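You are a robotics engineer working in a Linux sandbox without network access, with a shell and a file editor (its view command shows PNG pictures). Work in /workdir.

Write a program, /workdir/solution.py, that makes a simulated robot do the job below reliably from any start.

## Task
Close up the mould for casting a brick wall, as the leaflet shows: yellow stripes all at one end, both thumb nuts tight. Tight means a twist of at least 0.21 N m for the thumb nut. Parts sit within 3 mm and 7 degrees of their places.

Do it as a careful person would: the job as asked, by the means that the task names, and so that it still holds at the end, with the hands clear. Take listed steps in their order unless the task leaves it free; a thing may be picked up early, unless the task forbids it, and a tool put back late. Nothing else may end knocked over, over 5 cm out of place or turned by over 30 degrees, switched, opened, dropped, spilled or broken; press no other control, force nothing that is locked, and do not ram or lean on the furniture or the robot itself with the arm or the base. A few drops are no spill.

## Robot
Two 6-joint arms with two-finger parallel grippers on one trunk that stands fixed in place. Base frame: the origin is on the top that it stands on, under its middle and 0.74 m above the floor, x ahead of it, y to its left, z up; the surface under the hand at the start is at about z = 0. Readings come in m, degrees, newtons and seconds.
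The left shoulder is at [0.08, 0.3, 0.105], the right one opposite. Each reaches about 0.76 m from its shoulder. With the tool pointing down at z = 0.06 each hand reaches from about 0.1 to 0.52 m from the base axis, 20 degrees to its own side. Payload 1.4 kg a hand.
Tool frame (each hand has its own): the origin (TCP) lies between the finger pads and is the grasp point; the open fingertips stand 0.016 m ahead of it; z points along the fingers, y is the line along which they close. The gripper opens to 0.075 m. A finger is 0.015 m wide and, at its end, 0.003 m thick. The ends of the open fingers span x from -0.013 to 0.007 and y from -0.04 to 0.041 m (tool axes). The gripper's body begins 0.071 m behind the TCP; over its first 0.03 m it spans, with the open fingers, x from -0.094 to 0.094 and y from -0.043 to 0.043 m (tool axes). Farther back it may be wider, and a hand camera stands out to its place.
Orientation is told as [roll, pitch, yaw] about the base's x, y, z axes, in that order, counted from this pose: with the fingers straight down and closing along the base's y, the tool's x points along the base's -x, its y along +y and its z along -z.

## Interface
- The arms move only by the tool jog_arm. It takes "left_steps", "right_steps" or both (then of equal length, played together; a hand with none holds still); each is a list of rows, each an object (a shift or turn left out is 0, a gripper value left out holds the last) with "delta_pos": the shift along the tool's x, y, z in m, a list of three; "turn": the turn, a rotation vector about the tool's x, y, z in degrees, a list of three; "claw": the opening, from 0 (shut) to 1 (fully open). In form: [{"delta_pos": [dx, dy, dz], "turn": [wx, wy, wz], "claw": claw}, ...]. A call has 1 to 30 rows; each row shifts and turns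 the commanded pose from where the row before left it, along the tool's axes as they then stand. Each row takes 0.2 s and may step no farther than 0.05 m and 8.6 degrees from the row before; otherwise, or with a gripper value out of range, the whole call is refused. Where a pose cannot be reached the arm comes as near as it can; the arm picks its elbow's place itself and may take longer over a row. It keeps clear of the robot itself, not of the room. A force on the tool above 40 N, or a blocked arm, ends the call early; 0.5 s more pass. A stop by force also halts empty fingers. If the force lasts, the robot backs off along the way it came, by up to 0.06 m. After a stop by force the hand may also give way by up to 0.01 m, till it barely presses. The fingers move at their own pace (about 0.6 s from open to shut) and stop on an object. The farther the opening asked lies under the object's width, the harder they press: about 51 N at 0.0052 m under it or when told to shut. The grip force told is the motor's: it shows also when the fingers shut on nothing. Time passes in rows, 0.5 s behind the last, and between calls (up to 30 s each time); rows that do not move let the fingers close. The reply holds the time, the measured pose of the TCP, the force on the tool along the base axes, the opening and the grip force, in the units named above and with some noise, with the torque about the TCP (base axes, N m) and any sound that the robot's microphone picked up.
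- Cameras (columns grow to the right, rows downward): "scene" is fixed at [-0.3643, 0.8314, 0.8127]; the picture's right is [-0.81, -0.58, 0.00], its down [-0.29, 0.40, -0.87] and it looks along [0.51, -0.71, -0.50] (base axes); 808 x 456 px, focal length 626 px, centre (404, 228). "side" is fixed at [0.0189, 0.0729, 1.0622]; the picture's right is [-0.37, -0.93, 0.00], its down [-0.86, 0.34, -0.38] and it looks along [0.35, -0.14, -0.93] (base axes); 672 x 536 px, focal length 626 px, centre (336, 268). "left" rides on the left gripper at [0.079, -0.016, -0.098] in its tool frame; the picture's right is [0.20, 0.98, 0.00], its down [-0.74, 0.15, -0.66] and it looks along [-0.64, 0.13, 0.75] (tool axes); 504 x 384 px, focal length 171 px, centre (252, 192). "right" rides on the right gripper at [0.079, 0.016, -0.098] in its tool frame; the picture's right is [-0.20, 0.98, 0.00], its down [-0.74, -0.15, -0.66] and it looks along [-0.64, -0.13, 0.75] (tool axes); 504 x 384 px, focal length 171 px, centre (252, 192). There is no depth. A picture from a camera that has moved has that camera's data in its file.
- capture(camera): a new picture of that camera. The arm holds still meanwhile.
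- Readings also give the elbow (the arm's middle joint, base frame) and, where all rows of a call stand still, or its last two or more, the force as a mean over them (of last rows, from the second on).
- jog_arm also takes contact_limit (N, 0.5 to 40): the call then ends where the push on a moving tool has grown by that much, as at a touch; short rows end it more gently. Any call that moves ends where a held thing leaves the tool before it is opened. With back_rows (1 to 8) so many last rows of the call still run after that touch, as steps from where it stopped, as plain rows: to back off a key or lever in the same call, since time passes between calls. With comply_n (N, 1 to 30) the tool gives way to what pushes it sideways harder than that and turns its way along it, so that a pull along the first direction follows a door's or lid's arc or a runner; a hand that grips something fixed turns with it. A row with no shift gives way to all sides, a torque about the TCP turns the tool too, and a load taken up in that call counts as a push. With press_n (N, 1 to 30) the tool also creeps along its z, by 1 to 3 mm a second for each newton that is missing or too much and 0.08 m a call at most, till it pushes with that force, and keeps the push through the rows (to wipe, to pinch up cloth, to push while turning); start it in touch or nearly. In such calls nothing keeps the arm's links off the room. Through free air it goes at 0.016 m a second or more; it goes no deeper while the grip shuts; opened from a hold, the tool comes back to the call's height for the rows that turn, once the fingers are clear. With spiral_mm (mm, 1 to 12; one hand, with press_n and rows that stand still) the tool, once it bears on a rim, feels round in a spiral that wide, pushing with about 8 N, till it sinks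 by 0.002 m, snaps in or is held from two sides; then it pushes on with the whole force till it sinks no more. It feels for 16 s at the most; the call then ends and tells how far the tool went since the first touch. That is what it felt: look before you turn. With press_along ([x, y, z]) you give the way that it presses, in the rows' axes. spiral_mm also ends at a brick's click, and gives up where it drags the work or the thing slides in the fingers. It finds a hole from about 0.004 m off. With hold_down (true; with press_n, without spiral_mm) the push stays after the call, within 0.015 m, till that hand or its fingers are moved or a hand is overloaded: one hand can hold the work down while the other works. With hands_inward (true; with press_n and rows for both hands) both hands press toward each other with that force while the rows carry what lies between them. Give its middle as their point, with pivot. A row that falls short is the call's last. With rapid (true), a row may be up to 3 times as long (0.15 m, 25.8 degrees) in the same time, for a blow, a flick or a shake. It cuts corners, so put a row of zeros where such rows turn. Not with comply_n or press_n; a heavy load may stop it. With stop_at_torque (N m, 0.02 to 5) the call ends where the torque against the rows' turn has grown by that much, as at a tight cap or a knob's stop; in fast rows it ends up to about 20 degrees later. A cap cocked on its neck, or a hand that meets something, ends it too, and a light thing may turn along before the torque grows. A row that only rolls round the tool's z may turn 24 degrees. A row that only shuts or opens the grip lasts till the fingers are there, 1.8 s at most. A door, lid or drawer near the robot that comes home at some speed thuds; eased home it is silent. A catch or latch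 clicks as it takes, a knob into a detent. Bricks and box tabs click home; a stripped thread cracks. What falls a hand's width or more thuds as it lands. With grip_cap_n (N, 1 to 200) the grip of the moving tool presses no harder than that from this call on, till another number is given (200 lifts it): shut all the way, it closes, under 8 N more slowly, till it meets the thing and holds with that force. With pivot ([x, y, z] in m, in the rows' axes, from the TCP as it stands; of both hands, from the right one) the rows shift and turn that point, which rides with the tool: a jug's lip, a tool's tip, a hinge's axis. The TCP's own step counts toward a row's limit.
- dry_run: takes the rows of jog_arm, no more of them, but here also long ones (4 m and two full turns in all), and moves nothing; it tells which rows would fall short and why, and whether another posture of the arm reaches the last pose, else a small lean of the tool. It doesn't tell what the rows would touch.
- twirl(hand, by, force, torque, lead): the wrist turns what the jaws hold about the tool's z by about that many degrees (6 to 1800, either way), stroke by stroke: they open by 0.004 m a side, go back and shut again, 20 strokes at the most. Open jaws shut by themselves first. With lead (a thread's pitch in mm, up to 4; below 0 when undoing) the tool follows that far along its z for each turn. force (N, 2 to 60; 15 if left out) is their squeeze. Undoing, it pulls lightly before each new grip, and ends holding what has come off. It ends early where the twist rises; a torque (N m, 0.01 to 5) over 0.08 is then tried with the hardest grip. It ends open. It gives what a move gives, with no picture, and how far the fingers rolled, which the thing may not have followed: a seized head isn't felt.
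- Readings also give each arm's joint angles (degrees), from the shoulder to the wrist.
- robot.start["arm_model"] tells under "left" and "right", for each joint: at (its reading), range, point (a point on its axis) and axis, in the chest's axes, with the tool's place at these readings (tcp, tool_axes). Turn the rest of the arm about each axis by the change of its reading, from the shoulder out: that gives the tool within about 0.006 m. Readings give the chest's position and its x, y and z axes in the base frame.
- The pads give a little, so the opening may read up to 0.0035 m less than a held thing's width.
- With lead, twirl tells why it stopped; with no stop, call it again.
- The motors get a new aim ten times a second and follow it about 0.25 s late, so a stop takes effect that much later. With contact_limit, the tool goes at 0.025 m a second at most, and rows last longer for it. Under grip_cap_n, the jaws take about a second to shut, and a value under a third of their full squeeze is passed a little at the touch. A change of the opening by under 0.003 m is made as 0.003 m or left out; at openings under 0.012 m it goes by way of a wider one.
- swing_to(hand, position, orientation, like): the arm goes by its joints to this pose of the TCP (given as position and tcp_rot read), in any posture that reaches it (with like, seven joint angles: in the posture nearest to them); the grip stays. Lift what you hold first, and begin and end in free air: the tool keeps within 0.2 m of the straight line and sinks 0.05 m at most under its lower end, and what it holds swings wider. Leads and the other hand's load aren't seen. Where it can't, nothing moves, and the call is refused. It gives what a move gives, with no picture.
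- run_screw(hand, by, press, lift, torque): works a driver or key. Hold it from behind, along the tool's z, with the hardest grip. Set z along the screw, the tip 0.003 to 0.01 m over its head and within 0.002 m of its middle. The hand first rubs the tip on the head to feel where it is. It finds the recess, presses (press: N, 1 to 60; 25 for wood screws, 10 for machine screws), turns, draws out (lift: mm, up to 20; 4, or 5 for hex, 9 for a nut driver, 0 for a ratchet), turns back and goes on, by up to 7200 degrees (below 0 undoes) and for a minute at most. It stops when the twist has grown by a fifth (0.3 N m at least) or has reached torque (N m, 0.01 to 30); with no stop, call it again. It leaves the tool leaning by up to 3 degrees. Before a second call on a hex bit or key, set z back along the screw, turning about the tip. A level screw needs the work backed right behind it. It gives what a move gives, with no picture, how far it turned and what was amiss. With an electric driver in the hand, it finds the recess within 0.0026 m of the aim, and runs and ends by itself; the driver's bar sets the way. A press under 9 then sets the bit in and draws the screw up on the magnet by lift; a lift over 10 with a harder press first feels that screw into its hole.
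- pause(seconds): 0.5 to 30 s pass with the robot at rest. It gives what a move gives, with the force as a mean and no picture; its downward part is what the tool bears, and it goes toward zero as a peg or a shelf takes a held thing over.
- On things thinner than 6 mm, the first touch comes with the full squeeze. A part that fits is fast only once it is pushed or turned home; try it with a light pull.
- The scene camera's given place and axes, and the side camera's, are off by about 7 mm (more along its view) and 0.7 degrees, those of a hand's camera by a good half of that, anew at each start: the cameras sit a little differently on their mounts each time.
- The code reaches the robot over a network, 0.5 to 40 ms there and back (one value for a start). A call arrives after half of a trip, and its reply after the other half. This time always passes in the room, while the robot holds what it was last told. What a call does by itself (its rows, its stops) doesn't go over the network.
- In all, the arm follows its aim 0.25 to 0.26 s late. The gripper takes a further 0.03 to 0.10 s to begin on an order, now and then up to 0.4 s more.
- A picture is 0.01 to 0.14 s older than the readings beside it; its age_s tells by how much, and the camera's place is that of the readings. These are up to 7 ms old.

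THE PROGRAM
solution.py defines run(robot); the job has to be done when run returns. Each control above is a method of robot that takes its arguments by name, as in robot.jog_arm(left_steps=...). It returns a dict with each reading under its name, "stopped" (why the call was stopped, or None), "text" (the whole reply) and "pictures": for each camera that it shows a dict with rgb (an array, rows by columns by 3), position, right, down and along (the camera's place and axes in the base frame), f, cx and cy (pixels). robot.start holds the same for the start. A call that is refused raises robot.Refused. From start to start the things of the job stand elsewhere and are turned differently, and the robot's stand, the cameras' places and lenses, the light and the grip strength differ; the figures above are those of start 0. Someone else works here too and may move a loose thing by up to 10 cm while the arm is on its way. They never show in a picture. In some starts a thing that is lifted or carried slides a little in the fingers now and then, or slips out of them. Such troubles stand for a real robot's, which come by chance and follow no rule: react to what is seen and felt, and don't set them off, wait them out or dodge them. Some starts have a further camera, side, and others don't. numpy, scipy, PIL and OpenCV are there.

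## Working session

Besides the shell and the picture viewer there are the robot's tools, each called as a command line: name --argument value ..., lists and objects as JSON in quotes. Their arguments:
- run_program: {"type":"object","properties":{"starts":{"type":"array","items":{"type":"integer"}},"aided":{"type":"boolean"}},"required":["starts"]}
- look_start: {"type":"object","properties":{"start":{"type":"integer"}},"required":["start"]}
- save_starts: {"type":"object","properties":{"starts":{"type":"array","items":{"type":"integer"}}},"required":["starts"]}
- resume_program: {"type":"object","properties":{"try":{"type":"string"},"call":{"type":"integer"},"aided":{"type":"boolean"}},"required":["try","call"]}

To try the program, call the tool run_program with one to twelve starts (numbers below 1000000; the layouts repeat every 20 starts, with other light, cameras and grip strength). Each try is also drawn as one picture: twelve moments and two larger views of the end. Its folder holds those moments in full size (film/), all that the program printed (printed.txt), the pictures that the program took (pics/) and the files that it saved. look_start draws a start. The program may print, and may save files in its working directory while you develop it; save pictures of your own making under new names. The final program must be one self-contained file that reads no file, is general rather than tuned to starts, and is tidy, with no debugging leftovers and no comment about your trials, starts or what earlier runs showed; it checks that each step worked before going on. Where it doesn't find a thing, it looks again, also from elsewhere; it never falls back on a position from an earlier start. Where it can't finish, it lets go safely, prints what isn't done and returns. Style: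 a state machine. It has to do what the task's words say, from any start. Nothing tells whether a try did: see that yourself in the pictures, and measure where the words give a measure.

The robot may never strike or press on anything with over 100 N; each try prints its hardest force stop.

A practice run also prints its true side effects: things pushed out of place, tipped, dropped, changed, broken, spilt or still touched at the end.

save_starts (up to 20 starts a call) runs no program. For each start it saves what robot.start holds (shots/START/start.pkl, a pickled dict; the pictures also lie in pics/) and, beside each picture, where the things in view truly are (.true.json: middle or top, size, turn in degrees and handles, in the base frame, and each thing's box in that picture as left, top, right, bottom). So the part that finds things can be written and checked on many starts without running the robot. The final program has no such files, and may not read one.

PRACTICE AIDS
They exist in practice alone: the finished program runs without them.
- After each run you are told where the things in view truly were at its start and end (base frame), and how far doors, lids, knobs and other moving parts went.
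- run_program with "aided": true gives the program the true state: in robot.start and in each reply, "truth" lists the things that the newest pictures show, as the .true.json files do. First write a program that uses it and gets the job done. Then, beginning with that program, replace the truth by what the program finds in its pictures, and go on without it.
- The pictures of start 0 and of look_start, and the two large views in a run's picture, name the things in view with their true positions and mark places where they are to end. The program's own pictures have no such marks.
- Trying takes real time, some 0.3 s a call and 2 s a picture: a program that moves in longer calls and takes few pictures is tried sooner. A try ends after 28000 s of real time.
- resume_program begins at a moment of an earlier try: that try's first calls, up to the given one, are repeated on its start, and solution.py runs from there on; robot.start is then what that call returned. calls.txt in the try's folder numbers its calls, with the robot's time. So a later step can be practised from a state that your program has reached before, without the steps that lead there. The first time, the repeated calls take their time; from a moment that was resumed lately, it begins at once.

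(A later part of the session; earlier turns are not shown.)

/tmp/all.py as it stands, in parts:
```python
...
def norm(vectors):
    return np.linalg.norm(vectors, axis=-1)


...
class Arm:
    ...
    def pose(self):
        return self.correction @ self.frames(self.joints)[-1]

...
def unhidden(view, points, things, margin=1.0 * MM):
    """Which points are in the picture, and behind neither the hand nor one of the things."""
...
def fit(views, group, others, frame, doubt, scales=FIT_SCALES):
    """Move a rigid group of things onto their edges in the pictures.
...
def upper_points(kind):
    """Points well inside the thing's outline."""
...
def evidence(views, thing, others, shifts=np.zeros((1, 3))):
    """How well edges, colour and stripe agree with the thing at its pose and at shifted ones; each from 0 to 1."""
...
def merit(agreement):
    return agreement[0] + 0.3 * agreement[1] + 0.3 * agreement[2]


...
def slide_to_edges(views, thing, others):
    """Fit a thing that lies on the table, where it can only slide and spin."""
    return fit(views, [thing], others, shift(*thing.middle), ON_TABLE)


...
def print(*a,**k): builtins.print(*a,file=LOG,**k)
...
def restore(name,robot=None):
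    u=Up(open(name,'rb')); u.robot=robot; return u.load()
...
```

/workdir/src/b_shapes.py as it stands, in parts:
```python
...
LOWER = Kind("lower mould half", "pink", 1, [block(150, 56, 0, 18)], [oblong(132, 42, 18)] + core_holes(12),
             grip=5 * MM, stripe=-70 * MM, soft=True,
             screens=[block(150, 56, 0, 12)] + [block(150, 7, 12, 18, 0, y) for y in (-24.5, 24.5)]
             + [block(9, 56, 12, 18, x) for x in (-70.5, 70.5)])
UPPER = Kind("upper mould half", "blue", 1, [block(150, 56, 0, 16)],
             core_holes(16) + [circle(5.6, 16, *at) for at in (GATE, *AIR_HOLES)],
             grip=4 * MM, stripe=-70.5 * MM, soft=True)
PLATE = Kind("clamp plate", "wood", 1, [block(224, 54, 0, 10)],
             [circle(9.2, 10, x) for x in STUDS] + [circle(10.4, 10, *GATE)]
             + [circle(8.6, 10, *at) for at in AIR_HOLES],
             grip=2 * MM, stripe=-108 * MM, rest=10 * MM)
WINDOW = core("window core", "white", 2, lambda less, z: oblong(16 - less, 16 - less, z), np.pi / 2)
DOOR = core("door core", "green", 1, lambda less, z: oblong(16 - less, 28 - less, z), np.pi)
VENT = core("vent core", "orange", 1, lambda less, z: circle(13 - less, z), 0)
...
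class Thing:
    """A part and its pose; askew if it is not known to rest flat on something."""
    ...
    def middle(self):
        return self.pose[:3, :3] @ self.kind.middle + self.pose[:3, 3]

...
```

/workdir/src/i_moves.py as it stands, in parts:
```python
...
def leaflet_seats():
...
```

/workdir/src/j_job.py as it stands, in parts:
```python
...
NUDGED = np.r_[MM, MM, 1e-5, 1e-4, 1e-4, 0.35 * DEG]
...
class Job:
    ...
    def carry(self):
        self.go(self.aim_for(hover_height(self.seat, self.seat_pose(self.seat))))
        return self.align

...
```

```bash
cd /workdir && cat src/d_arm.py
```

```text
from c_views import *


# ---------------------------------------------------------------------------
# One arm: moving it, and learning from its pictures where it truly is.
# ---------------------------------------------------------------------------

class Trouble(Exception):
    """A step went wrong; the state machine decides what to try next."""


class Dropped(Trouble):
    """The load has left the fingers."""


# What is learnt about an arm, and how large each error is likely to be.
FOOT, FOOT_TILT, ZEROS, SAG, CAMERA = slice(0, 3), slice(3, 5), slice(5, 11), slice(11, 15), slice(15, 21)
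ERROR_SIZES = np.r_[0.03, 0.03, 0.004, np.array([0.4, 1.2, 1, 0.7, 0.7, 2.5, 2, 2.5, 0.05, 0.05, 0.2, 0.2]) * DEG,
                    0.004, 0.003, 0.005, [0.4 * DEG] * 3]
USUAL_SAG = np.array([0.04, 0.0, 0.4, 1.15]) * DEG
USUAL_GRAIN = 1.0
CAMERA_DOUBT = np.r_[[0.7 * MM] * 3, [0.2 * DEG] * 3]


def gravity_torques(side, joints):
    """What the arm's own weight puts on its second to fifth joint."""
    frames = link_frames(side, joints)
    at = [frame[..., :3, 3] for frame in frames]
    ahead = frames[-1][..., :3, 2]
    weights = [(12.8, (at[1] + at[2]) / 2), (9.8, (at[2] + at[3]) / 2), (4.4, at[4]),
               (3.9, at[4] + 0.02 * ahead), (5.9, at[4] + 0.09 * ahead)]
    return np.stack([sum(weight * (np.cross(UP, centre - at[joint]) * frames[joint][..., :3, axis]).sum(-1)
                         for weight, centre in weights[joint - 1:])
                     for joint, axis in ((1, 1), (2, 1), (3, 1), (4, 0))], -1)


def eased(count):
    """Shares of a way, for rows that start and end gently."""
    ramp = np.minimum(np.minimum(np.arange(1, count + 1), np.arange(count, 0, -1)) - 0.4, 2.0)
    return np.cumsum(ramp) / ramp.sum()


class Arm:
    def __init__(self, robot, side):
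        self.robot, self.side, self.reply = robot, side, robot.start
        self.aim = self.reading
        self.claw = min(self.width / FULL_OPENING, 1.0)
        self.lens = robot.start["pictures"][side]
        self.told_mount = inverse(self.reading) @ camera_pose(self.lens)
        self.stand = np.eye(4)
        self.errors = np.zeros(len(ERROR_SIZES))
        self.sightings = []
        self.calibrated = False
        self.mat_colour = None
        self.shots = 0
        self.correction = np.eye(4)
        self.held = None

    @property
    def reading(self):
        return read_pose(self.reply, self.side)

    @property
    def width(self):
        return self.reply[self.side + "_grip_width"]

    @property
    def force(self):
        return np.array(self.reply.get(self.side + "_mean force", self.reply[self.side + "_force"]))

    @property
    def torque(self):
        return np.array(self.reply[self.side + "_wrist_torque"])

    @property
    def fell_short(self):
        return "out of reach" in self.reply["text"]

    @property
    def joints(self):
        return self.true_joints(joints_for(self.side, self.reading), self.errors)

    @property
    def pose(self):
        return self.correction @ self.frames(self.joints)[-1]

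    @property
    def load(self):
        """The held thing in the world."""
        return Thing(self.held.kind, self.pose @ self.held.pose)

    @property
    def mount(self):
        return self.told_mount @ motion(self.errors[CAMERA])

    @property
    def shoulder(self):
        return carry(self.root(self.errors), [SHOULDER[self.side]])[0]

    def root(self, errors):
        return self.stand @ about(SHOULDER[self.side] * [1, 1, 0], motion(np.r_[errors[FOOT], errors[FOOT_TILT], 0]))

    def true_joints(self, joints, errors):
        joints = joints + errors[ZEROS]
        joints[..., 1:5] += (USUAL_SAG + errors[SAG]) * gravity_torques(self.side, joints)
        return joints

    def told_joints(self, joints):
        return 2 * joints - self.true_joints(joints - self.errors[ZEROS], self.errors) - self.errors[ZEROS]

    def frames(self, joints):
        root = self.root(self.errors)
        return [root @ frame for frame in link_frames(self.side, joints)]

    def joints_at(self, pose):
        return joints_for(self.side, inverse(self.root(self.errors)) @ pose)

    def room(self, joints):
        return joint_room(joints - self.errors[ZEROS])

    def told_pose(self, pose):
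        joints = self.joints_at(inverse(self.correction) @ pose)
        if self.room(joints).min() < -1 * DEG:
            raise Trouble(f"the {self.side} arm cannot reach that far")
        return tool_pose(self.side, self.told_joints(joints))

    def beads(self, joints, opening, load=None):
        """Balls that fill the arm, and the load (a thing in the tool's frame) if there is one."""
        frames, hand = self.frames(joints), hand_beads(self.side, opening)
        if load:
            hand = np.vstack([hand, moved_beads(load.pose, part_beads(load.kind))])
        return np.concatenate([moved_beads(frames[-1], hand)]
                              + [moved_beads(frames[link], balls) for link, balls in LINK_BEADS.items()], -2)

    def play(self, poses, opening=None, pressing=False, **options):
        """Send told poses as rows. Unless pressing, the next rows start from where the tool came to rest."""
        if opening is not None:
            self.claw = float(np.clip(opening / FULL_OPENING, 0, 1))
        for first in range(0, len(poses), 30):
            chain = np.array([self.aim, *poses[first:first + 30]])
            rows = [{"delta_pos": step[:3].tolist(), "turn": (step[3:] / DEG).tolist(), "claw": self.claw}
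                    for step in step_of(inverse(chain[:-1]) @ chain[1:])]
            self.reply = self.robot.jog_arm(**{self.side + "_steps": rows}, **options)
            ended = self.reply["stopped"] or self.fell_short
            self.aim = chain[-1] if pressing and not ended else self.reading
            if self.held and self.width < self.held.width - 4 * MM:
                raise Dropped(f"the {self.held.kind.name} slipped out of the {self.side} hand")
            if ended:
                break
        return self.reply["stopped"]

    def follow(self, way):
        """Move through true joint angles, slowing down at each; false if the robot balks before the end."""
        self.correction = np.eye(4)
        calls = [[]]
        for start, end in zip(way, way[1:]):
            told = self.told_joints(np.linspace(start, end, 200))
            poses = tool_pose(self.side, told)
            steps = step_of(inverse(poses[:-1]) @ poses[1:])
            rows = np.r_[0, np.cumsum(np.maximum(norm(steps[:, :3]) / 0.035, norm(steps[:, 3:]) / (7.5 * DEG)))]
            legs = int(rows[-1] // 27) + 1
            for leg in range(legs):
                marks = (leg + eased(int(np.ceil(rows[-1] / legs)) + 2)) * rows[-1] / legs
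                if len(calls[-1]) + len(marks) > 30:
                    calls.append([])
                stops = np.stack([np.interp(marks, rows, angle) for angle in told.T], -1)
                calls[-1] += list(tool_pose(self.side, stops))
        for poses in calls:
            if self.play(poses, pressing=poses is not calls[-1]):
                raise Trouble(f"the {self.side} arm was stopped on its way: {self.reply['stopped']}")
            if self.fell_short:
                return norm(self.joints - way[-1]) < 4 * DEG
        return True

    def slide(self, pose, stride=0.012, **options):
        """Move in a straight line to a true pose."""
        end = self.told_pose(pose)
        step = step_of(inverse(self.aim) @ end)
        count = int(max(norm(step[:3]) / stride, norm(step[3:]) / (5 * DEG))) + 2
        return self.play(between(self.aim, end, eased(count)), **options)

    def set_fingers(self, opening, **options):
        return self.play([self.aim] * 3, opening, **options)

    def photograph(self):
        """A picture; from a grainy camera the mean of several."""
        shots = [self.robot.capture(camera=self.side)["pictures"][self.side] for _ in range(self.shots or 2)]
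        frames = np.float32([shot["rgb"] for shot in shots])
        if not self.shots:
            difference = frames[0] - frames[1] * frames[0].mean() / frames[1].mean()
            grain = cv2.GaussianBlur(difference.mean(-1), (0, 0), 1).std()
            self.shots = int(np.clip(np.round((grain / USUAL_GRAIN) ** 2), 1, 4))
            print("grain", self.side, grain, self.shots)  # dbg
        return dict(shots[-1], rgb=frames.mean(0))

    def look(self):
        picture = self.photograph()
        told = joints_for(self.side, camera_pose(picture) @ inverse(self.told_mount))
        view = View(picture, self.camera_at(told, self.errors))
        view.add_hand(self.mount, self.width, 2 if self.calibrated else 8)
        view.arm, view.told, view.mat_colour = self, told, self.mat_colour
        self.place(view)
        if self.calibrated:
            self.correction = view.pose @ inverse(self.camera_at(told, self.errors))
        return view

    def place(self, view):
        """Work out where the picture was taken, and remember it where the grid leaves no doubt."""
        view.pose = self.camera_at(view.told, self.errors)
        if len(view.lines[0]) < 40:
            return
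        if self.calibrated:
            fixed = fit_to_grid(view, CAMERA_DOUBT, GRID_SPAN, (2, 1.5, 1, 0.7, 0.5, 0.4))
        else:
            square_up(view)
            fixed = fit_to_grid(view, 40 * CAMERA_DOUBT, ANY_SPAN, (3, 2, 1, 0.7, 0.5, 0.4, 0.4))
        if fixed and not self.held and len(self.sightings) < 40:
            self.sightings.append((view.told, view.pose))

    def camera_at(self, told, errors):
        tool = tool_pose(self.side, self.true_joints(told, errors))
        return self.root(errors) @ tool @ self.told_mount @ motion(errors[CAMERA])

    def calibrate(self):
        """Fit the arm's errors to the camera poses that the grid gave; return each pose's misfit."""
        told, seen = map(np.array, zip(*self.sightings))

        def misfit(errors):
            model = self.camera_at(told, errors)
            gap = (model - seen)[:, :3, 3]
            gap[:, :2] = wrap(gap[:, :2], GRID)
            return np.c_[gap, step_of(model @ inverse(seen))[:, 3:]] / CAMERA_DOUBT

        for scale in (100, 30, 10, 5, 3, 3):
            error = misfit(self.errors)
            slope = np.stack([(misfit(self.errors + probe) - error).ravel() * 1e4
                              for probe in np.diag(ERROR_SIZES) * 1e-4], -1)
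            weighted = slope.T * np.repeat(1 / (1 + np.mean(error ** 2, 1) / scale ** 2) ** 2, 6)
            step = np.linalg.solve(weighted @ slope + np.eye(len(self.errors)),
                                   -weighted @ error.ravel() - self.errors / ERROR_SIZES)
            self.errors = self.errors + step * ERROR_SIZES
        return np.sqrt(np.mean(misfit(self.errors) ** 2, 1))
```

```bash
cd /workdir && ls runs/054_start341/ runs/054_start341/pics | head -150 | tr '\n' ' '; echo; ls runs/055_start341/ck | sort -n | tr '\n' ' '; cat mont.py; tail -40 runs/055_start341/log.txt | cut -c1-200
```

```text
runs/054_start341/: calls.txt film film.png pics printed.txt solution.py  runs/054_start341/pics: 000_left.json 000_left.png 000_right.json 000_right.png 000_scene.json 000_scene.png 000_side.json 000_side.png 007_right.json 007_right.png 008_right.json 008_right.png 011_right.json 011_right.png 013_right.json 013_right.png 016_right.json 016_right.png 018_right.json 018_right.png 020_right.json 020_right.png 023_right.json 023_right.png 025_right.json 025_right.png 028_right.json 028_right.png 030_right.json 030_right.png 033_right.json 033_right.png 035_right.json 035_right.png 037_right.json 037_right.png 041_right.json 041_right.png 044_right.json 044_right.png 046_right.json 046_right.png 049_right.json 049_right.png 051_right.json 051_right.png 054_right.json 054_right.png 057_right.json 057_right.png 059_right.json 059_right.png 062_right.json 062_right.png 066_left.json 066_left.png 067_left.json 067_left.png 069_left.json 069_left.png 071_left.json 071_left.png 074_left.json 074_left.png 076_left.json 076_left.png 079_left.json 079_left.png 081_left.json 081_left.png 084_left.json 084_left.png 086_left.json 086_left.png 089_left.json 089_left.png 091_left.json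 091_left.png 094_left.json 094_left.png 096_left.json 096_left.png 098_left.json 098_left.png 102_right.json 102_right.png 104_right.json 104_right.png 107_right.json 107_right.png 110_right.json 110_right.png 115_right.json 115_right.png 119_right.json 119_right.png 121_right.json 121_right.png 126_right.json 126_right.png 130_right.json 130_right.png 133_right.json 133_right.png 137_right.json 137_right.png 139_right.json 139_right.png 141_right.json 141_right.png 149_right.json 149_right.png 152_right.json 152_right.png 155_right.json 155_right.png 159_right.json 159_right.png 161_right.json 161_right.png 163_right.json 163_right.png 169_right.json 169_right.png 173_right.json 173_right.png 176_right.json 176_right.png 179_right.json 179_right.png 182_right.json 182_right.png 188_right.json 188_right.png 192_right.json 192_right.png 195_right.json 195_right.png 198_right.json 198_right.png 200_right.json 
0.pkl 74.pkl 87.pkl 90.pkl 93.pkl 95.pkl 96.pkl 101.pkl 102.pkl 103.pkl 107.pkl 110.pkl 112.pkl 114.pkl 115.pkl 120.pkl 121.pkl 123.pkl 127.pkl 130.pkl 132.pkl 134.pkl 135.pkl 140.pkl 142.pkl 143.pkl 147.pkl 150.pkl 152.pkl 154.pkl 155.pkl 158.pkl 160.pkl 162.pkl 166.pkl 169.pkl 171.pkl 173.pkl 174.pkl 179.pkl 181.pkl 182.pkl 186.pkl 190.pkl 192.pkl 194.pkl 195.pkl 200.pkl 201.pkl 204.pkl 208.pkl import sys,cv2,numpy as np,os
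# mont.py out cols scale files...
out,cols,sc=sys.argv[1],int(sys.argv[2]),float(sys.argv[3])
ims=[]
for f in sys.argv[4:]:
    im=cv2.imread(f); im=cv2.resize(im,None,fx=sc,fy=sc,interpolation=cv2.INTER_AREA if sc<1 else cv2.INTER_CUBIC)
    cv2.putText(im,os.path.basename(f)[:-4],(3,im.shape[0]-6),0,.5,(0,255,0),1); ims.append(im)
H=max(i.shape[0] for i in ims);W=max(i.shape[1] for i in ims)
ims=[cv2.copyMakeBorder(i,0,H-i.shape[0],0,W-i.shape[1],0) for i in ims]
while len(ims)%cols: ims.append(np.zeros_like(ims[0]))
cv2.imwrite(out,np.vstack([np.hstack(ims[i:i+cols]) for i in range(0,len(ims),cols)]))
[171 304s] lift
  172 grip w27.0 [-0.2 -1.3  0.0] [ 0.1  0.3 28.4]
[173 306s] carry
[174 311s] align
  175 sight 0.93 0.82 [0.1 0.3] [ 0.4 -0.4  0.1  0.1 -0.1 -0.0] [ 1.1 -2.3 32.1  0.2 -0.1 -0.3] T[ 0.4 -1.4  0.4] 0
  177 sight 0.91 0.80 [-0.2 -0.0] [ 1.0 -0.1  0.3  0.0  0.3 -0.0] [-0.0  0.8  9.6  0.2 -0.1  0.2] T[ 0.6 -1.8  1.0] 0
  179 sight 0.92 0.84 [ 0.1 -0.0] [ 0.9 -0.1  0.2  0.0  0.3 -0.0] [ 0.7  0.0  9.2  0.2 -0.3  0.2] T[ 0.2 -1.1  1.3] 0
[179 314s] engage
  first [ 0.2  0.3  5.6 -0.2 -0.1  0.1] [-0.2  0.9  6.5]
   [stop] 181 jog_arm stopped in row 3 (right hand): it sank and bears again, or is held from two sides; the commanded pose is now the measured one
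  spiral [-0.4 -0.2 -0.8  0.2  1.4 -0.0] [-0.3  1.6  5.2]
[181 323s] sink
  182 sight 0.90 0.74 [-0.0 -0.3] [ 1.0 -0.2  0.4  0.0  0.0 -0.0] [-0.9 -0.5 -0.5  0.1  1.8 -0.0] T[ 0.8 -1.9  1.1] 2
[182 323s] release
  186 released 0.66 [ 0.2 -0.6  0.0  0.0  0.0  0.0] T[-0.0 -0.2  0.6] 0
[186 327s] choose
[186 327s] plan
== upper mould half left 0.6 lean 15 
[186 327s] approach
  190 approach 0.97 1.40 [-0.0 -0.1 -0.0] T[ 0.2 -0.5  0.0] 0
[190 336s] grip
  at grasp [-1.1  1.0 -0.2  0.2  0.0  0.3] [ 0.7 -0.7  0.6]
[192 341s] lift
  193 grip w54.5 [1.0 0.2 0.0] [ 3.2  1.4 19.9]
[194 343s] carry
[195 347s] align
  196 sight 0.88 0.95 [ 0.2 -0.0] [ 0.4 -0.5 -0.2 -0.1  0.0  0.0] [-1.5 -3.0 27.9  0.5  0.1 -0.4] T[-0.3 -0.9  0.2] 1
  198 sight 0.89 0.96 [0.2 0.0] [ 0.4 -0.4 -0.2 -0.1  0.0  0.0] [ 1.2  0.2 15.5 -0.0  0.1  0.0] T[-0.0 -0.6  0.5] 0
  200 sight 0.78 0.95 [-0.0 -0.2] [ 0.8 -0.4  0.2 -0.1  0.0  0.1] [-0.9 -0.7 12.8 -0.1  0.3  0.1] T[ 0.0 -0.4  0.3] 0
[200 350s] engage
  first [ 0.4  0.1  9.6  0.0 -0.0  0.0] [ 1.6 -2.3  0.9]
[201 351s] sink
  down [ 0.4 -0.4  4.8  0.0 -0.2  0.0] [ 0.2 -1.0 -1.0]
  down [-0.1  0.1 -0.1  0.0 -0.2  0.1] [ 0.0 -0.3 -1.0]
  204 sight 0.87 0.94 [ 0.0 -0.0] [ 0.3 -0.5 -0.0 -0.0  0.0  0.1] [ 0.3  0.1  0.6 -0.1 -0.3  0.1] T[ 0.1 -0.4  0.5] 0
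[204 354s] release
  208 released 0.95 [ 0.2  0.2 -0.0 -0.0  0.0  0.1] T[ 0.1 -0.3  0.1] 0
[208 358s] choose
[208 358s] plan
END 208 calls 357.9 s; real 295 MB 417 cpu 58
```

```bash
cd /workdir && ls runs/054_start341/pics | grep png | awk -F_ '$1>=220 && $1<=300' | tr '\n' ' '; P=runs/054_start341/pics; python3 mont.py /tmp/m.png 4 0.9 $(ls $P/*.png | awk -F/ '{split($4,a,"_"); if (a[1]>=222 && a[1]<=266) print}' | head -12)
```

```text
220_left.png 222_left.png 230_left.png 234_right.png 236_right.png 239_right.png 241_right.png 243_right.png 246_right.png 248_right.png 250_right.png 252_right.png 254_right.png 257_right.png 259_right.png 261_right.png 265_right.png 268_right.png 271_right.png 273_right.png 275_right.png 285_right.png 288_right.png 290_right.png 299_right.png 
```

View /tmp/m.png

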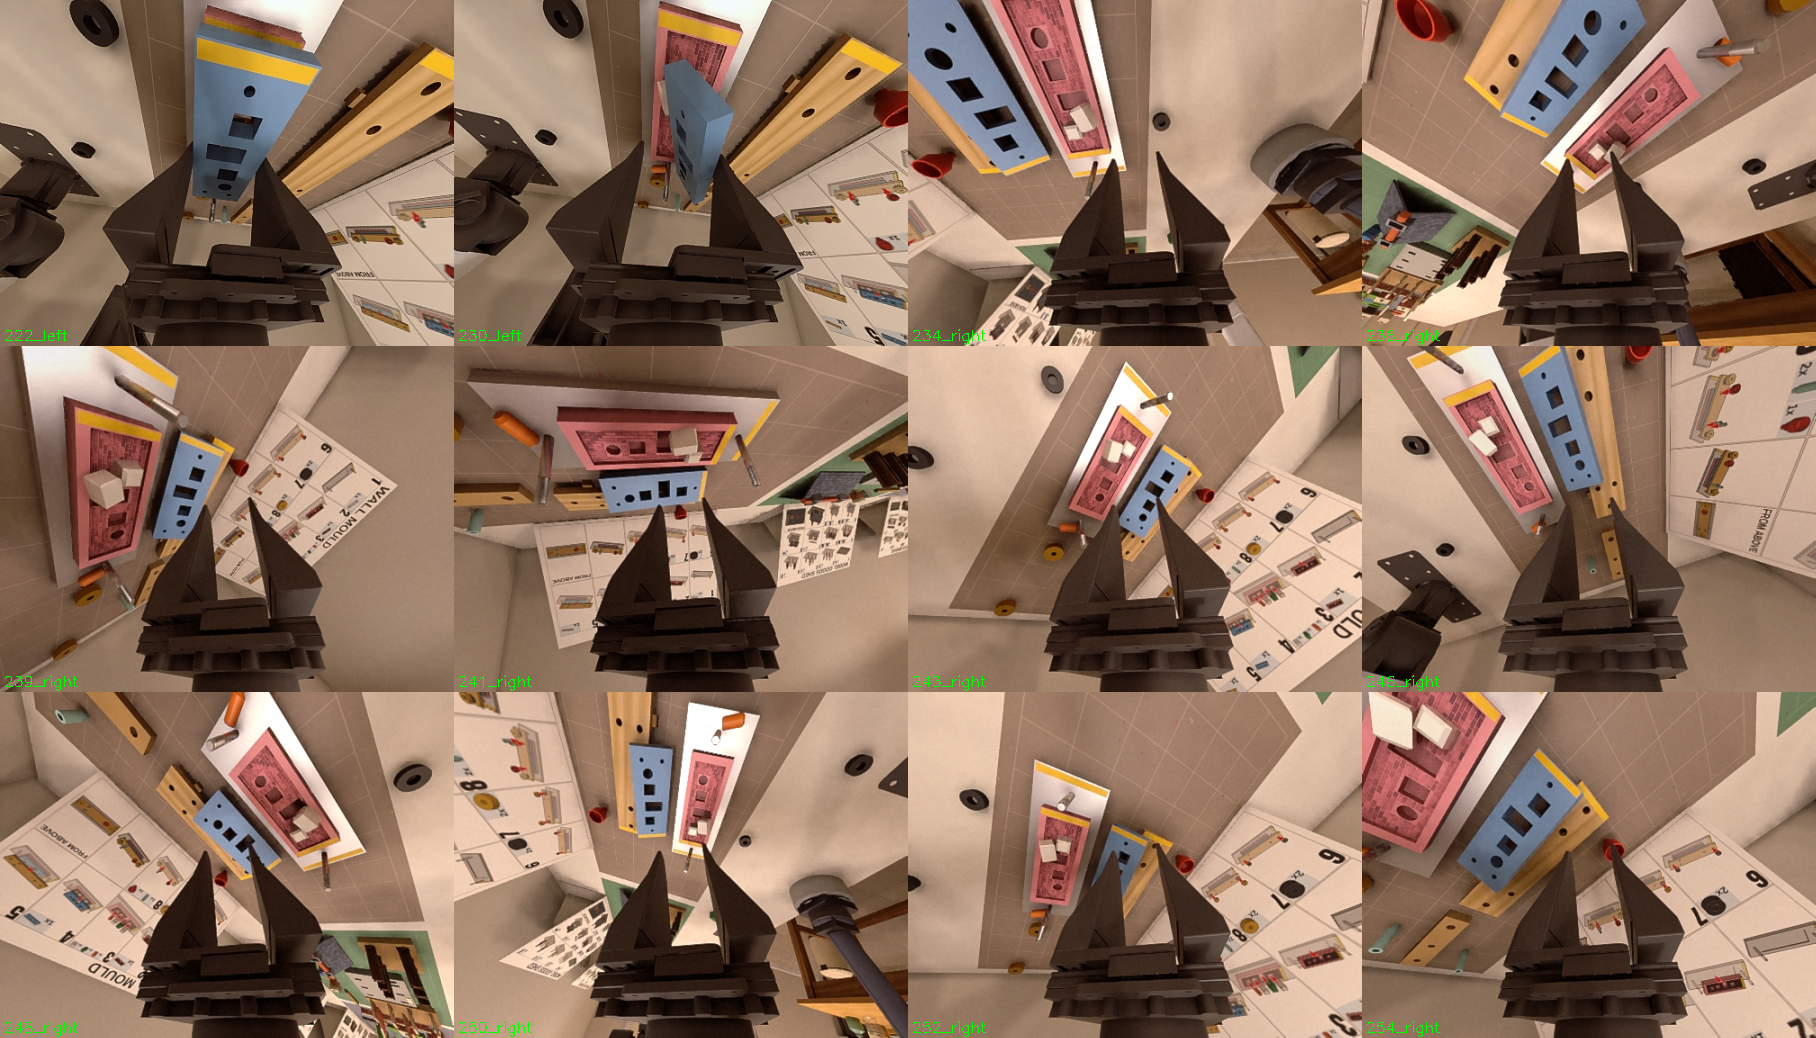

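```bash
cd /workdir && cat dev/ck.py dev/rel.py; ls -d runs/*/nt | wc -l; ls -d runs/*/nt | tail -30 | tr '\n' ' '; df -h /workdir | tail -1
```

```text
import sys,glob,re,os,subprocess
_s=''
for f in sorted(glob.glob('/workdir/src/[a-z]_*.py')): _s+=re.sub(r'^from [a-z]_\w+ import \*\n','',open(f).read(),flags=re.M)+'\n'
open('/tmp/all.py','w').write(_s+open('/workdir/dev/wrap.py').read()); os.chdir('/workdir/dev')
exec(compile(open('/tmp/all.py').read(),'/tmp/all.py','exec'))
np.set_printoptions(precision=2)
def R(run): return sorted(glob.glob(f'/workdir/runs/{run}*'))[0]
def job_at(run,n): return restore(f'{R(run)}/ck/{n}.pkl')[0]
def nt(run,n): return restore(f'{R(run)}/nt/{n}.pkl')
def show(name,im): cv2.imwrite(f'/workdir/v/{name}.png',np.ascontiguousarray(im[...,::-1]))
def grid(ims,cols):
    h=max(i.shape[0] for i in ims); w=max(i.shape[1] for i in ims)
    ims=[np.pad(i,((0,h-i.shape[0]),(0,w-i.shape[1]),(0,0))) for i in ims]; ims+=[ims[0]*0]*(-len(ims)%cols)
    return np.vstack([np.hstack(ims[i:i+cols]) for i in range(0,len(ims),cols)])
def overlay(v,things,size=400,pad=12,others=(),dots=True,label='',box=None):
    if box is None:
        c=v.project(carry(things[0].pose,things[0].kind.corners))[0]; box=np.r_[c.min(0)-pad,c.max(0)+pad]
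    x0,y0,x1,y1=np.clip(box,[0,0,4,4],[500,380,504,384]).astype(int); k=size/max(x1-x0,y1-y0,1)
    im=cv2.resize(np.uint8(v.rgb[y0:y1,x0:x1]),None,fx=k,fy=k,interpolation=cv2.INTER_CUBIC)
    for i,t in enumerate(things if dots else []):
        for q in (v.project(seen_edges(v,t,[*things,*others])[0])[0]-[x0,y0]+.5)*k-.5:
            if 0<=q[0]<im.shape[1]-1 and 0<=q[1]<im.shape[0]-1: cv2.circle(im,(int(round(q[0])),int(round(q[1]))),int(k>5),(0,255,255) if i==0 else (255,0,255),-1)
    cv2.putText(im,label,(2,12),0,.45,(255,255,0),1); return im
def notes(run,ns,cols=4,**k): show('a',grid([overlay(v,T,label=f'{n} {tag}',**k) for n in ns for v,tag,T in [nt(run,n)]],cols))
def org(s): return np.r_[np.array({2:(0,-.3),3:(-.05,-.25),5:(0,-.2),6:(0,-.1),7:(-.05,0),9:(0,-.05),13:(-.1,-.1),15:(-.05,-.1),16:(-.1,0),19:(0,-.2)}.get(s%20,(0,0)))+[.235,.185],0]
def scatter(x,y,c,lab='',S=420):
    im=np.full((S,S,3),255,np.uint8); x0,x1,y0,y1=x.min(),x.max(),y.min(),y.max()
    for a,b,k in zip(x,y,c): cv2.circle(im,(int(15+(a-x0)/(x1-x0)*(S-30)),int(S-15-(b-y0)/(y1-y0)*(S-45))),2,(220,0,0) if k else (0,160,0),-1)
    cv2.putText(im,f'{lab} x {x0:.0f}..{x1:.0f} y {y0:.0f}..{y1:.0f}',(3,14),0,.45,(0,0,0),1); im[-1]=im[:,-1]=0; return im
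exec(open('/workdir/dev/ck.py').read())
RIDE=np.r_[MM,MM,MM,1.5*DEG,0.7*DEG,.35*DEG]
for d in sorted(glob.glob('/workdir/runs/'+sys.argv[1])):
    try: L=open(d+'/log.txt').read().split('\n')
    except: continue
    head=''
    for l in L:
        m=re.match(r'== (.*) lean (\d+)',l)
        if m: head=m[1]
        m=re.match(r'\s+(\d+) released',l)
        if m and head.startswith('lower'):
            v,tag,T=restore(f'{d}/nt/{m[1]}.pkl'); part,base=T[0],T[1]; end=base.pose@shift(z=9*MM)
            o0=step_of(inverse(end)@part.pose)*MD
            part.pose=end; f,_=fit([v],[part],[base],end,RIDE); o=step_of(inverse(end)@part.pose)*MD
            top=(carry(inverse(end)@part.pose,LOWER.corners[LOWER.corners[:,2]==0])[:,2]*1000)
            print(d[14:17],d[-3:],o0[[0,1,5]].round(1),'|',round(f,2),o.round(1),'hi',top.max().round(1),'ptp',np.ptp(top).round(1))
56
runs/029_start130/nt runs/029_start131/nt runs/029_start132/nt runs/029_start133/nt runs/029_start134/nt runs/029_start135/nt runs/030_start140/nt runs/030_start142/nt runs/030_start153/nt runs/030_start155/nt runs/033_start161/nt runs/033_start164/nt runs/033_start168/nt runs/033_start173/nt runs/033_start176/nt runs/033_start177/nt runs/033_start178/nt runs/033_start179/nt runs/036_start207/nt runs/036_start209/nt runs/044_start268/nt runs/045_start264/nt runs/047_start264/nt runs/048_start268/nt runs/049_start264/nt runs/049_start268/nt runs/049_start269/nt runs/052_start285/nt runs/052_start304/nt runs/055_start341/nt /dev/vda        252G   14G   68G  17% /
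```

```bash
cd /workdir && cat > dev/cores.py <<'E'
exec(open('/workdir/dev/ck.py').read())
seats=[s for s in leaflet_seats() if s.step==3]
rows=[]
for d in sorted(glob.glob('/workdir/runs/0[2-5]*/nt')):
    d=d[:-3]
    if d[14:17]<'026': continue
    try: L=open(d+'/log.txt').read().split('\n')
    except: continue
    for l in L:
        m=re.match(r'\s+(\d+) released',l)
        if not m: continue
        try: v,tag,T=restore(f'{d}/nt/{m[1]}.pkl')
        except Exception as e: continue
        if T[0].kind not in (LOWER,WINDOW,DOOR,VENT) : continue
        low=[t for t in T if t.kind is LOWER]
        if not low: continue
        for s in seats:
            p=low[0].pose@s.place
            there=[t for t in T if t.kind is s.kind and norm(t.pose[:3,3]-p[:3,3])<.004]
            others=[t for t in T if t not in there]
            t=Thing(s.kind,p)
            if not unhidden(v,t.middle[None],others)[0]: continue
            f,e=slide_to_edges([v],t,others); a=evidence([v],t,others)[:,0]
            n=unhidden(v,carry(t.pose,upper_points(t.kind)),others).sum()
            rows.append((d[14:],m[1],s.kind.name,bool(there),f,e,a[0],a[1],n,norm(t.pose[:3,3]-p[:3,3])*1000))
pickle.dump(rows,open('/tmp/cores.pkl','wb'))
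for k in('window core','door core','vent core'):
    for there in(True,False):
        X=np.array([r[4:] for r in rows if r[2]==k and r[3]==there and r[5]>25])
        print(k,there,len(X))
        for q in(0,2,10,50,90,98,100): print('   ',q,np.percentile(X,q,axis=0))
E
export OMP_NUM_THREADS=1 OPENBLAS_NUM_THREADS=1; time python3 dev/cores.py
```

```text
window core True 141
    0 [ 0.49 26.41  0.39  0.00  2.00  0.01]
    2 [ 0.54 26.66  0.45  0.00  2.00  0.06]
    10 [ 0.60 34.57  0.52  0.17  4.00  0.14]
    50 [ 0.73 50.81  0.60  0.59  4.00  0.39]
    90 [ 0.83 70.99  0.65  1.00  4.00  0.68]
    98 [ 0.85 81.70  0.68  1.00  4.00  0.99]
    100 [ 0.88 85.76  0.69  1.00  4.00  1.85]
window core False 123
    0 [ 0.19 27.36 -0.23  0.00  2.00  0.18]
    2 [ 0.23 29.19 -0.17  0.00  3.44  0.31]
    10 [ 0.31 44.04 -0.01  0.00  4.00  0.70]
    50 [ 0.49 52.59  0.21  0.00  4.00  1.48]
    90 [ 0.66 72.00  0.34  0.00  4.00  2.50]
    98 [ 0.69 82.42  0.38  0.00  4.00  2.92]
    100 [ 0.74 88.58  0.41  0.00  4.00  3.94]
door core True 27
    0 [ 0.53 27.85  0.50  0.80  4.00  0.02]
    2 [ 0.53 29.57  0.50  0.91  4.00  0.02]
    10 [ 0.57 45.40  0.55  1.00  4.00  0.09]
    50 [ 0.66 68.76  0.65  1.00  4.00  0.40]
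    90 [ 0.77 82.87  0.70  1.00  4.00  0.70]
    98 [ 0.88 85.12  0.71  1.00  4.00  0.98]
    100 [ 0.90 85.19  0.71  1.00  4.00  1.17]
door core False 101
    0 [ 0.17 26.69 -0.17  0.00  2.00  0.17]
    2 [ 0.20 32.71 -0.10  0.00  2.00  0.26]
    10 [ 0.29 42.52  0.00  0.00  3.00  0.58]
    50 [ 0.47 74.02  0.23  0.00  4.00  2.04]
    90 [ 0.72 87.19  0.39  0.00  4.00  3.50]
    98 [  0.75 112.77   0.46   0.00   4.00   4.41]
    100 [  0.79 118.69   0.49   0.00   4.00   4.58]
vent core True 67
    0 [ 0.63 25.82  0.46  0.50  4.00  0.02]
    2 [ 0.66 28.23  0.48  0.50  4.00  0.08]
    10 [ 0.70 31.81  0.52  0.75  4.00  0.15]
    50 [ 0.79 37.24  0.67  1.00  4.00  0.32]
    90 [ 0.89 55.91  0.80  1.00  4.00  0.64]
    98 [ 0.91 64.93  0.82  1.00  4.00  1.12]
    100 [ 0.92 72.57  0.85  1.00  4.00  1.39]
vent core False 62
    0 [ 0.24 27.13 -0.04  0.00  4.00  0.13]
    2 [ 0.25 29.10 -0.01  0.00  4.00  0.14]
    10 [ 0.27 33.44  0.01  0.00  4.00  0.24]
    50 [ 0.42 43.98  0.11  0.00  4.00  1.04]
    90 [ 0.60 54.82  0.63  0.00  4.00  3.07]
    98 [ 0.65 64.36  0.66  0.00  4.00  3.75]
    100 [ 0.77 65.39  0.66  0.00  4.00  3.94]
real	0m9.312s
user	0m8.091s
sys	0m0.101s
```

```bash
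cd /workdir && cat > dev/cores2.py <<'E'
exec(open('/workdir/dev/ck.py').read())
seats=[s for s in leaflet_seats() if s.step in(3,6,8)]
rows=[]
for d in sorted(glob.glob('/workdir/runs/0[2-5]*/nt')):
    d=d[:-3]
    if d[14:17]<'026': continue
    try: L=open(d+'/log.txt').read().split('\n')
    except: continue
    for l in L:
        m=re.match(r'\s+(\d+) released',l)
        if not m: continue
        try: v,tag,T=restore(f'{d}/nt/{m[1]}.pkl')
        except Exception as e: continue
        top=any(t.kind is PLATE for t in T)
        if not top and any(t.kind is UPPER for t in T): continue
        for s in seats:
            if (s.step>3)!=top: continue
            low=[t for t in T if t.kind is s.on]
            if not low: continue
            p=low[0].pose@s.place
            there=[t for t in T if t.kind is s.kind and norm(t.pose[:3,3]-p[:3,3])<.004]
            others=[t for t in T if t not in there]
            t=Thing(s.kind,p)
            if not unhidden(v,t.middle[None],others)[0]: continue
            f,e=fit([v],[t],others,t.pose,NUDGED); a=evidence([v],t,others)[:,0]
            rows.append((d[14:],m[1],s.kind.name,bool(there),f,e,a[0],a[1],merit(a),T[0] in there))
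pickle.dump(rows,open('/tmp/cores.pkl','wb'))
for k in('window core','door core','vent core','collar','air riser','pouring cup'):
    for there in(True,False):
        X=np.array([r[4:9] for r in rows if r[2]==k and r[3]==there and r[5]>12])
        print(k,there,len(X))
        if len(X):
          for j,n in((0,'found'),(2,'edges'),(3,'colour'),(4,'merit')): print('   ',n.ljust(7),np.percentile(X[:,j],(0,2,10,50,90,98,100)))
E
export OMP_NUM_THREADS=1 OPENBLAS_NUM_THREADS=1; time python3 dev/cores2.py
```

```text
window core True 148
    found   [0.25 0.46 0.58 0.73 0.83 0.85 0.88]
    edges   [0.23 0.45 0.52 0.60 0.66 0.69 0.70]
    colour  [0.00 0.00 0.18 0.58 1.00 1.00 1.00]
    merit   [0.38 0.53 0.61 0.78 0.94 0.99 1.00]
window core False 123
    found   [0.13 0.20 0.29 0.49 0.66 0.70 0.72]
    edges   [-0.25 -0.21 -0.08  0.20  0.33  0.37  0.41]
    colour  [0.00 0.00 0.00 0.00 0.00 0.00 0.00]
    merit   [-0.25 -0.21 -0.08  0.20  0.33  0.37  0.41]
door core True 27
    found   [0.52 0.53 0.57 0.67 0.77 0.87 0.90]
    edges   [0.50 0.50 0.55 0.65 0.70 0.71 0.71]
    colour  [0.82 0.91 1.00 1.00 1.00 1.00 1.00]
    merit   [0.80 0.80 0.85 0.95 0.99 1.01 1.01]
door core False 102
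    found   [0.16 0.21 0.24 0.44 0.71 0.77 0.79]
    edges   [-0.17 -0.15 -0.04  0.22  0.38  0.46  0.48]
    colour  [0.00 0.00 0.00 0.00 0.00 0.00 0.00]
    merit   [-0.17 -0.15 -0.04  0.22  0.38  0.46  0.48]
vent core True 71
    found   [0.65 0.67 0.72 0.81 0.88 0.91 0.93]
    edges   [0.46 0.48 0.51 0.67 0.80 0.82 0.85]
    colour  [0.50 0.50 0.75 1.00 1.00 1.00 1.00]
    merit   [0.76 0.77 0.81 0.96 1.09 1.11 1.12]
vent core False 62
    found   [0.21 0.24 0.26 0.40 0.62 0.65 0.65]
    edges   [-0.03 -0.00  0.01  0.11  0.61  0.63  0.66]
    colour  [0.00 0.00 0.00 0.00 0.00 0.00 0.00]
    merit   [-0.03 -0.00  0.01  0.11  0.61  0.63  0.66]
collar True 0
collar False 0
air riser True 76
    found   [0.58 0.65 0.72 0.81 0.93 0.94 0.94]
    edges   [0.36 0.61 0.67 0.77 0.85 0.87 0.87]
    colour  [0.00 0.23 0.42 0.71 0.90 1.00 1.00]
    merit   [0.57 0.67 0.85 0.97 1.10 1.14 1.16]
air riser False 192
    found   [0.02 0.03 0.08 0.18 0.30 0.53 0.64]
    edges   [-0.23 -0.12 -0.06  0.05  0.17  0.31  0.63]
    colour  [0.00 0.00 0.00 0.00 0.00 0.00 0.36]
    merit   [-0.23 -0.12 -0.06  0.05  0.17  0.31  0.63]
pouring cup True 24
    found   [0.20 0.38 0.66 0.73 0.79 0.81 0.82]
    edges   [0.12 0.35 0.72 0.80 0.85 0.88 0.89]
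    colour  [0.67 0.76 0.87 1.00 1.00 1.00 1.00]
    merit   [0.32 0.59 1.01 1.08 1.15 1.18 1.19]
pouring cup False 135
    found   [0.02 0.07 0.11 0.18 0.27 0.31 0.35]
    edges   [-0.25 -0.10 -0.06  0.03  0.15  0.33  0.41]
    colour  [0.00 0.00 0.00 0.00 0.00 0.00 0.00]
    merit   [-0.25 -0.10 -0.06  0.03  0.15  0.33  0.41]
real	0m16.336s
user	0m16.180s
sys	0m0.152s
```

```bash
cd /workdir && sed -n 1,60p src/e_planning.py; grep -n "def spaced" -A8 src/a_geometry.py
```

```text
from d_arm import *


# ---------------------------------------------------------------------------
# Finding free ways and places to look from.
# ---------------------------------------------------------------------------

WAY_MARGIN, WAY_HEIGHT = 0.016, 0.042
LINK_COUNT = sum(len(balls) for balls in LINK_BEADS.values())
JOINT_COST = np.array([1.0, 1.0, 1.0, 0.5, 0.5, 0.25])


def clearance(balls, obstacles, limit=0.04, floor=0.0):
    """For each set of balls its least distance to the obstacles and to the table, up to the limit."""
    sets = balls.reshape(-1, *balls.shape[-2:])
    least = np.minimum((sets[..., 2] - sets[..., 3]).min(1) - floor, limit)
    for first in range(0, sets.shape[1], 32):
        centres, radii = sets[:, first:first + 32, :3], sets[:, first:first + 32, 3]
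        middle = centres.mean(1)
        reach = (norm(centres - middle[:, None]) + radii).max(1)
        for obstacle in obstacles:
            near = np.flatnonzero(obstacle.distance(middle) - reach < least)
            if len(near):
                least[near] = np.minimum(least[near], (obstacle.distance(centres[near]) - radii[near]).min(1))
    return least.reshape(balls.shape[:-2])


def arm_clearance(arm, joints, balls, obstacles, limit=0.04):
    """The clearance of balls on the arm from the obstacles, and of the hand from the robot's own body."""
    true, told = arm.frames(joints), link_frames(arm.side, arm.told_joints(joints))
    hand = moved_beads(inverse(true[-1]), balls[..., :-LINK_COUNT, :])
    own = [clearance(moved_beads(inverse(frames[1]) @ frames[-1], hand), UPPER_ARM_SHAPE, limit, -1)
           for frames in (true, told)]
    own.append(clearance(moved_beads(told[-1], hand), GUARDED_STAND, limit, -1))
    return np.min([*own, clearance(balls, obstacles, limit)], 0)


def hand_poses(arm, spots, lean=0.0, roll=0.0, side_lean=0.0):
    """Tool poses at the spots, leaning outward and sideways from straight down and rolled from the arm's heading."""
    heading = np.arctan2(*(spots - arm.shoulder)[..., 1::-1].T)
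    return (flat(spots[..., 0], spots[..., 1], heading, spots[..., 2]) @ turn(1, -lean) @ turn(0, side_lean)
            @ POINT_DOWN @ turn(2, roll))


def high_poses(arm, count, random):
    """Joint angles that put the hand somewhere over the table."""
    heading, out = random.uniform(-2.2, 2.2, count), random.uniform(0.12, 0.55, count)
    spots = np.c_[arm.shoulder[:2] + out[:, None] * np.c_[np.cos(heading), np.sin(heading)],
                  random.uniform(0.06, 0.24, count)]
    angles = random.uniform([-20, -115, -22], [50, 115, 22], (count, 3)) * DEG
    joints = arm.joints_at(hand_poses(arm, spots, *angles.T))
    return joints[arm.room(joints) > 4 * DEG]


def shortest_chain(nodes, passable):
    """A short chain of nodes from the first to the second whose links are all passable, or None.

    Links are tried as they are needed; one that fails makes those that pass near the same place dearer.
    """
    points = nodes * JOINT_COST
97:def spaced(start, end, gap):
98-    start, end = np.asarray(start, float), np.asarray(end, float)
99-    return np.linspace(start, end, int(np.ceil(np.linalg.norm(end - start) / gap)) + 1)
100-
101-
102-def square_of_shifts(reach, gap):
103-    steps = spaced(-reach, reach, gap)
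104-    return np.array(list(itertools.product(steps, steps, [0])))
105-
```

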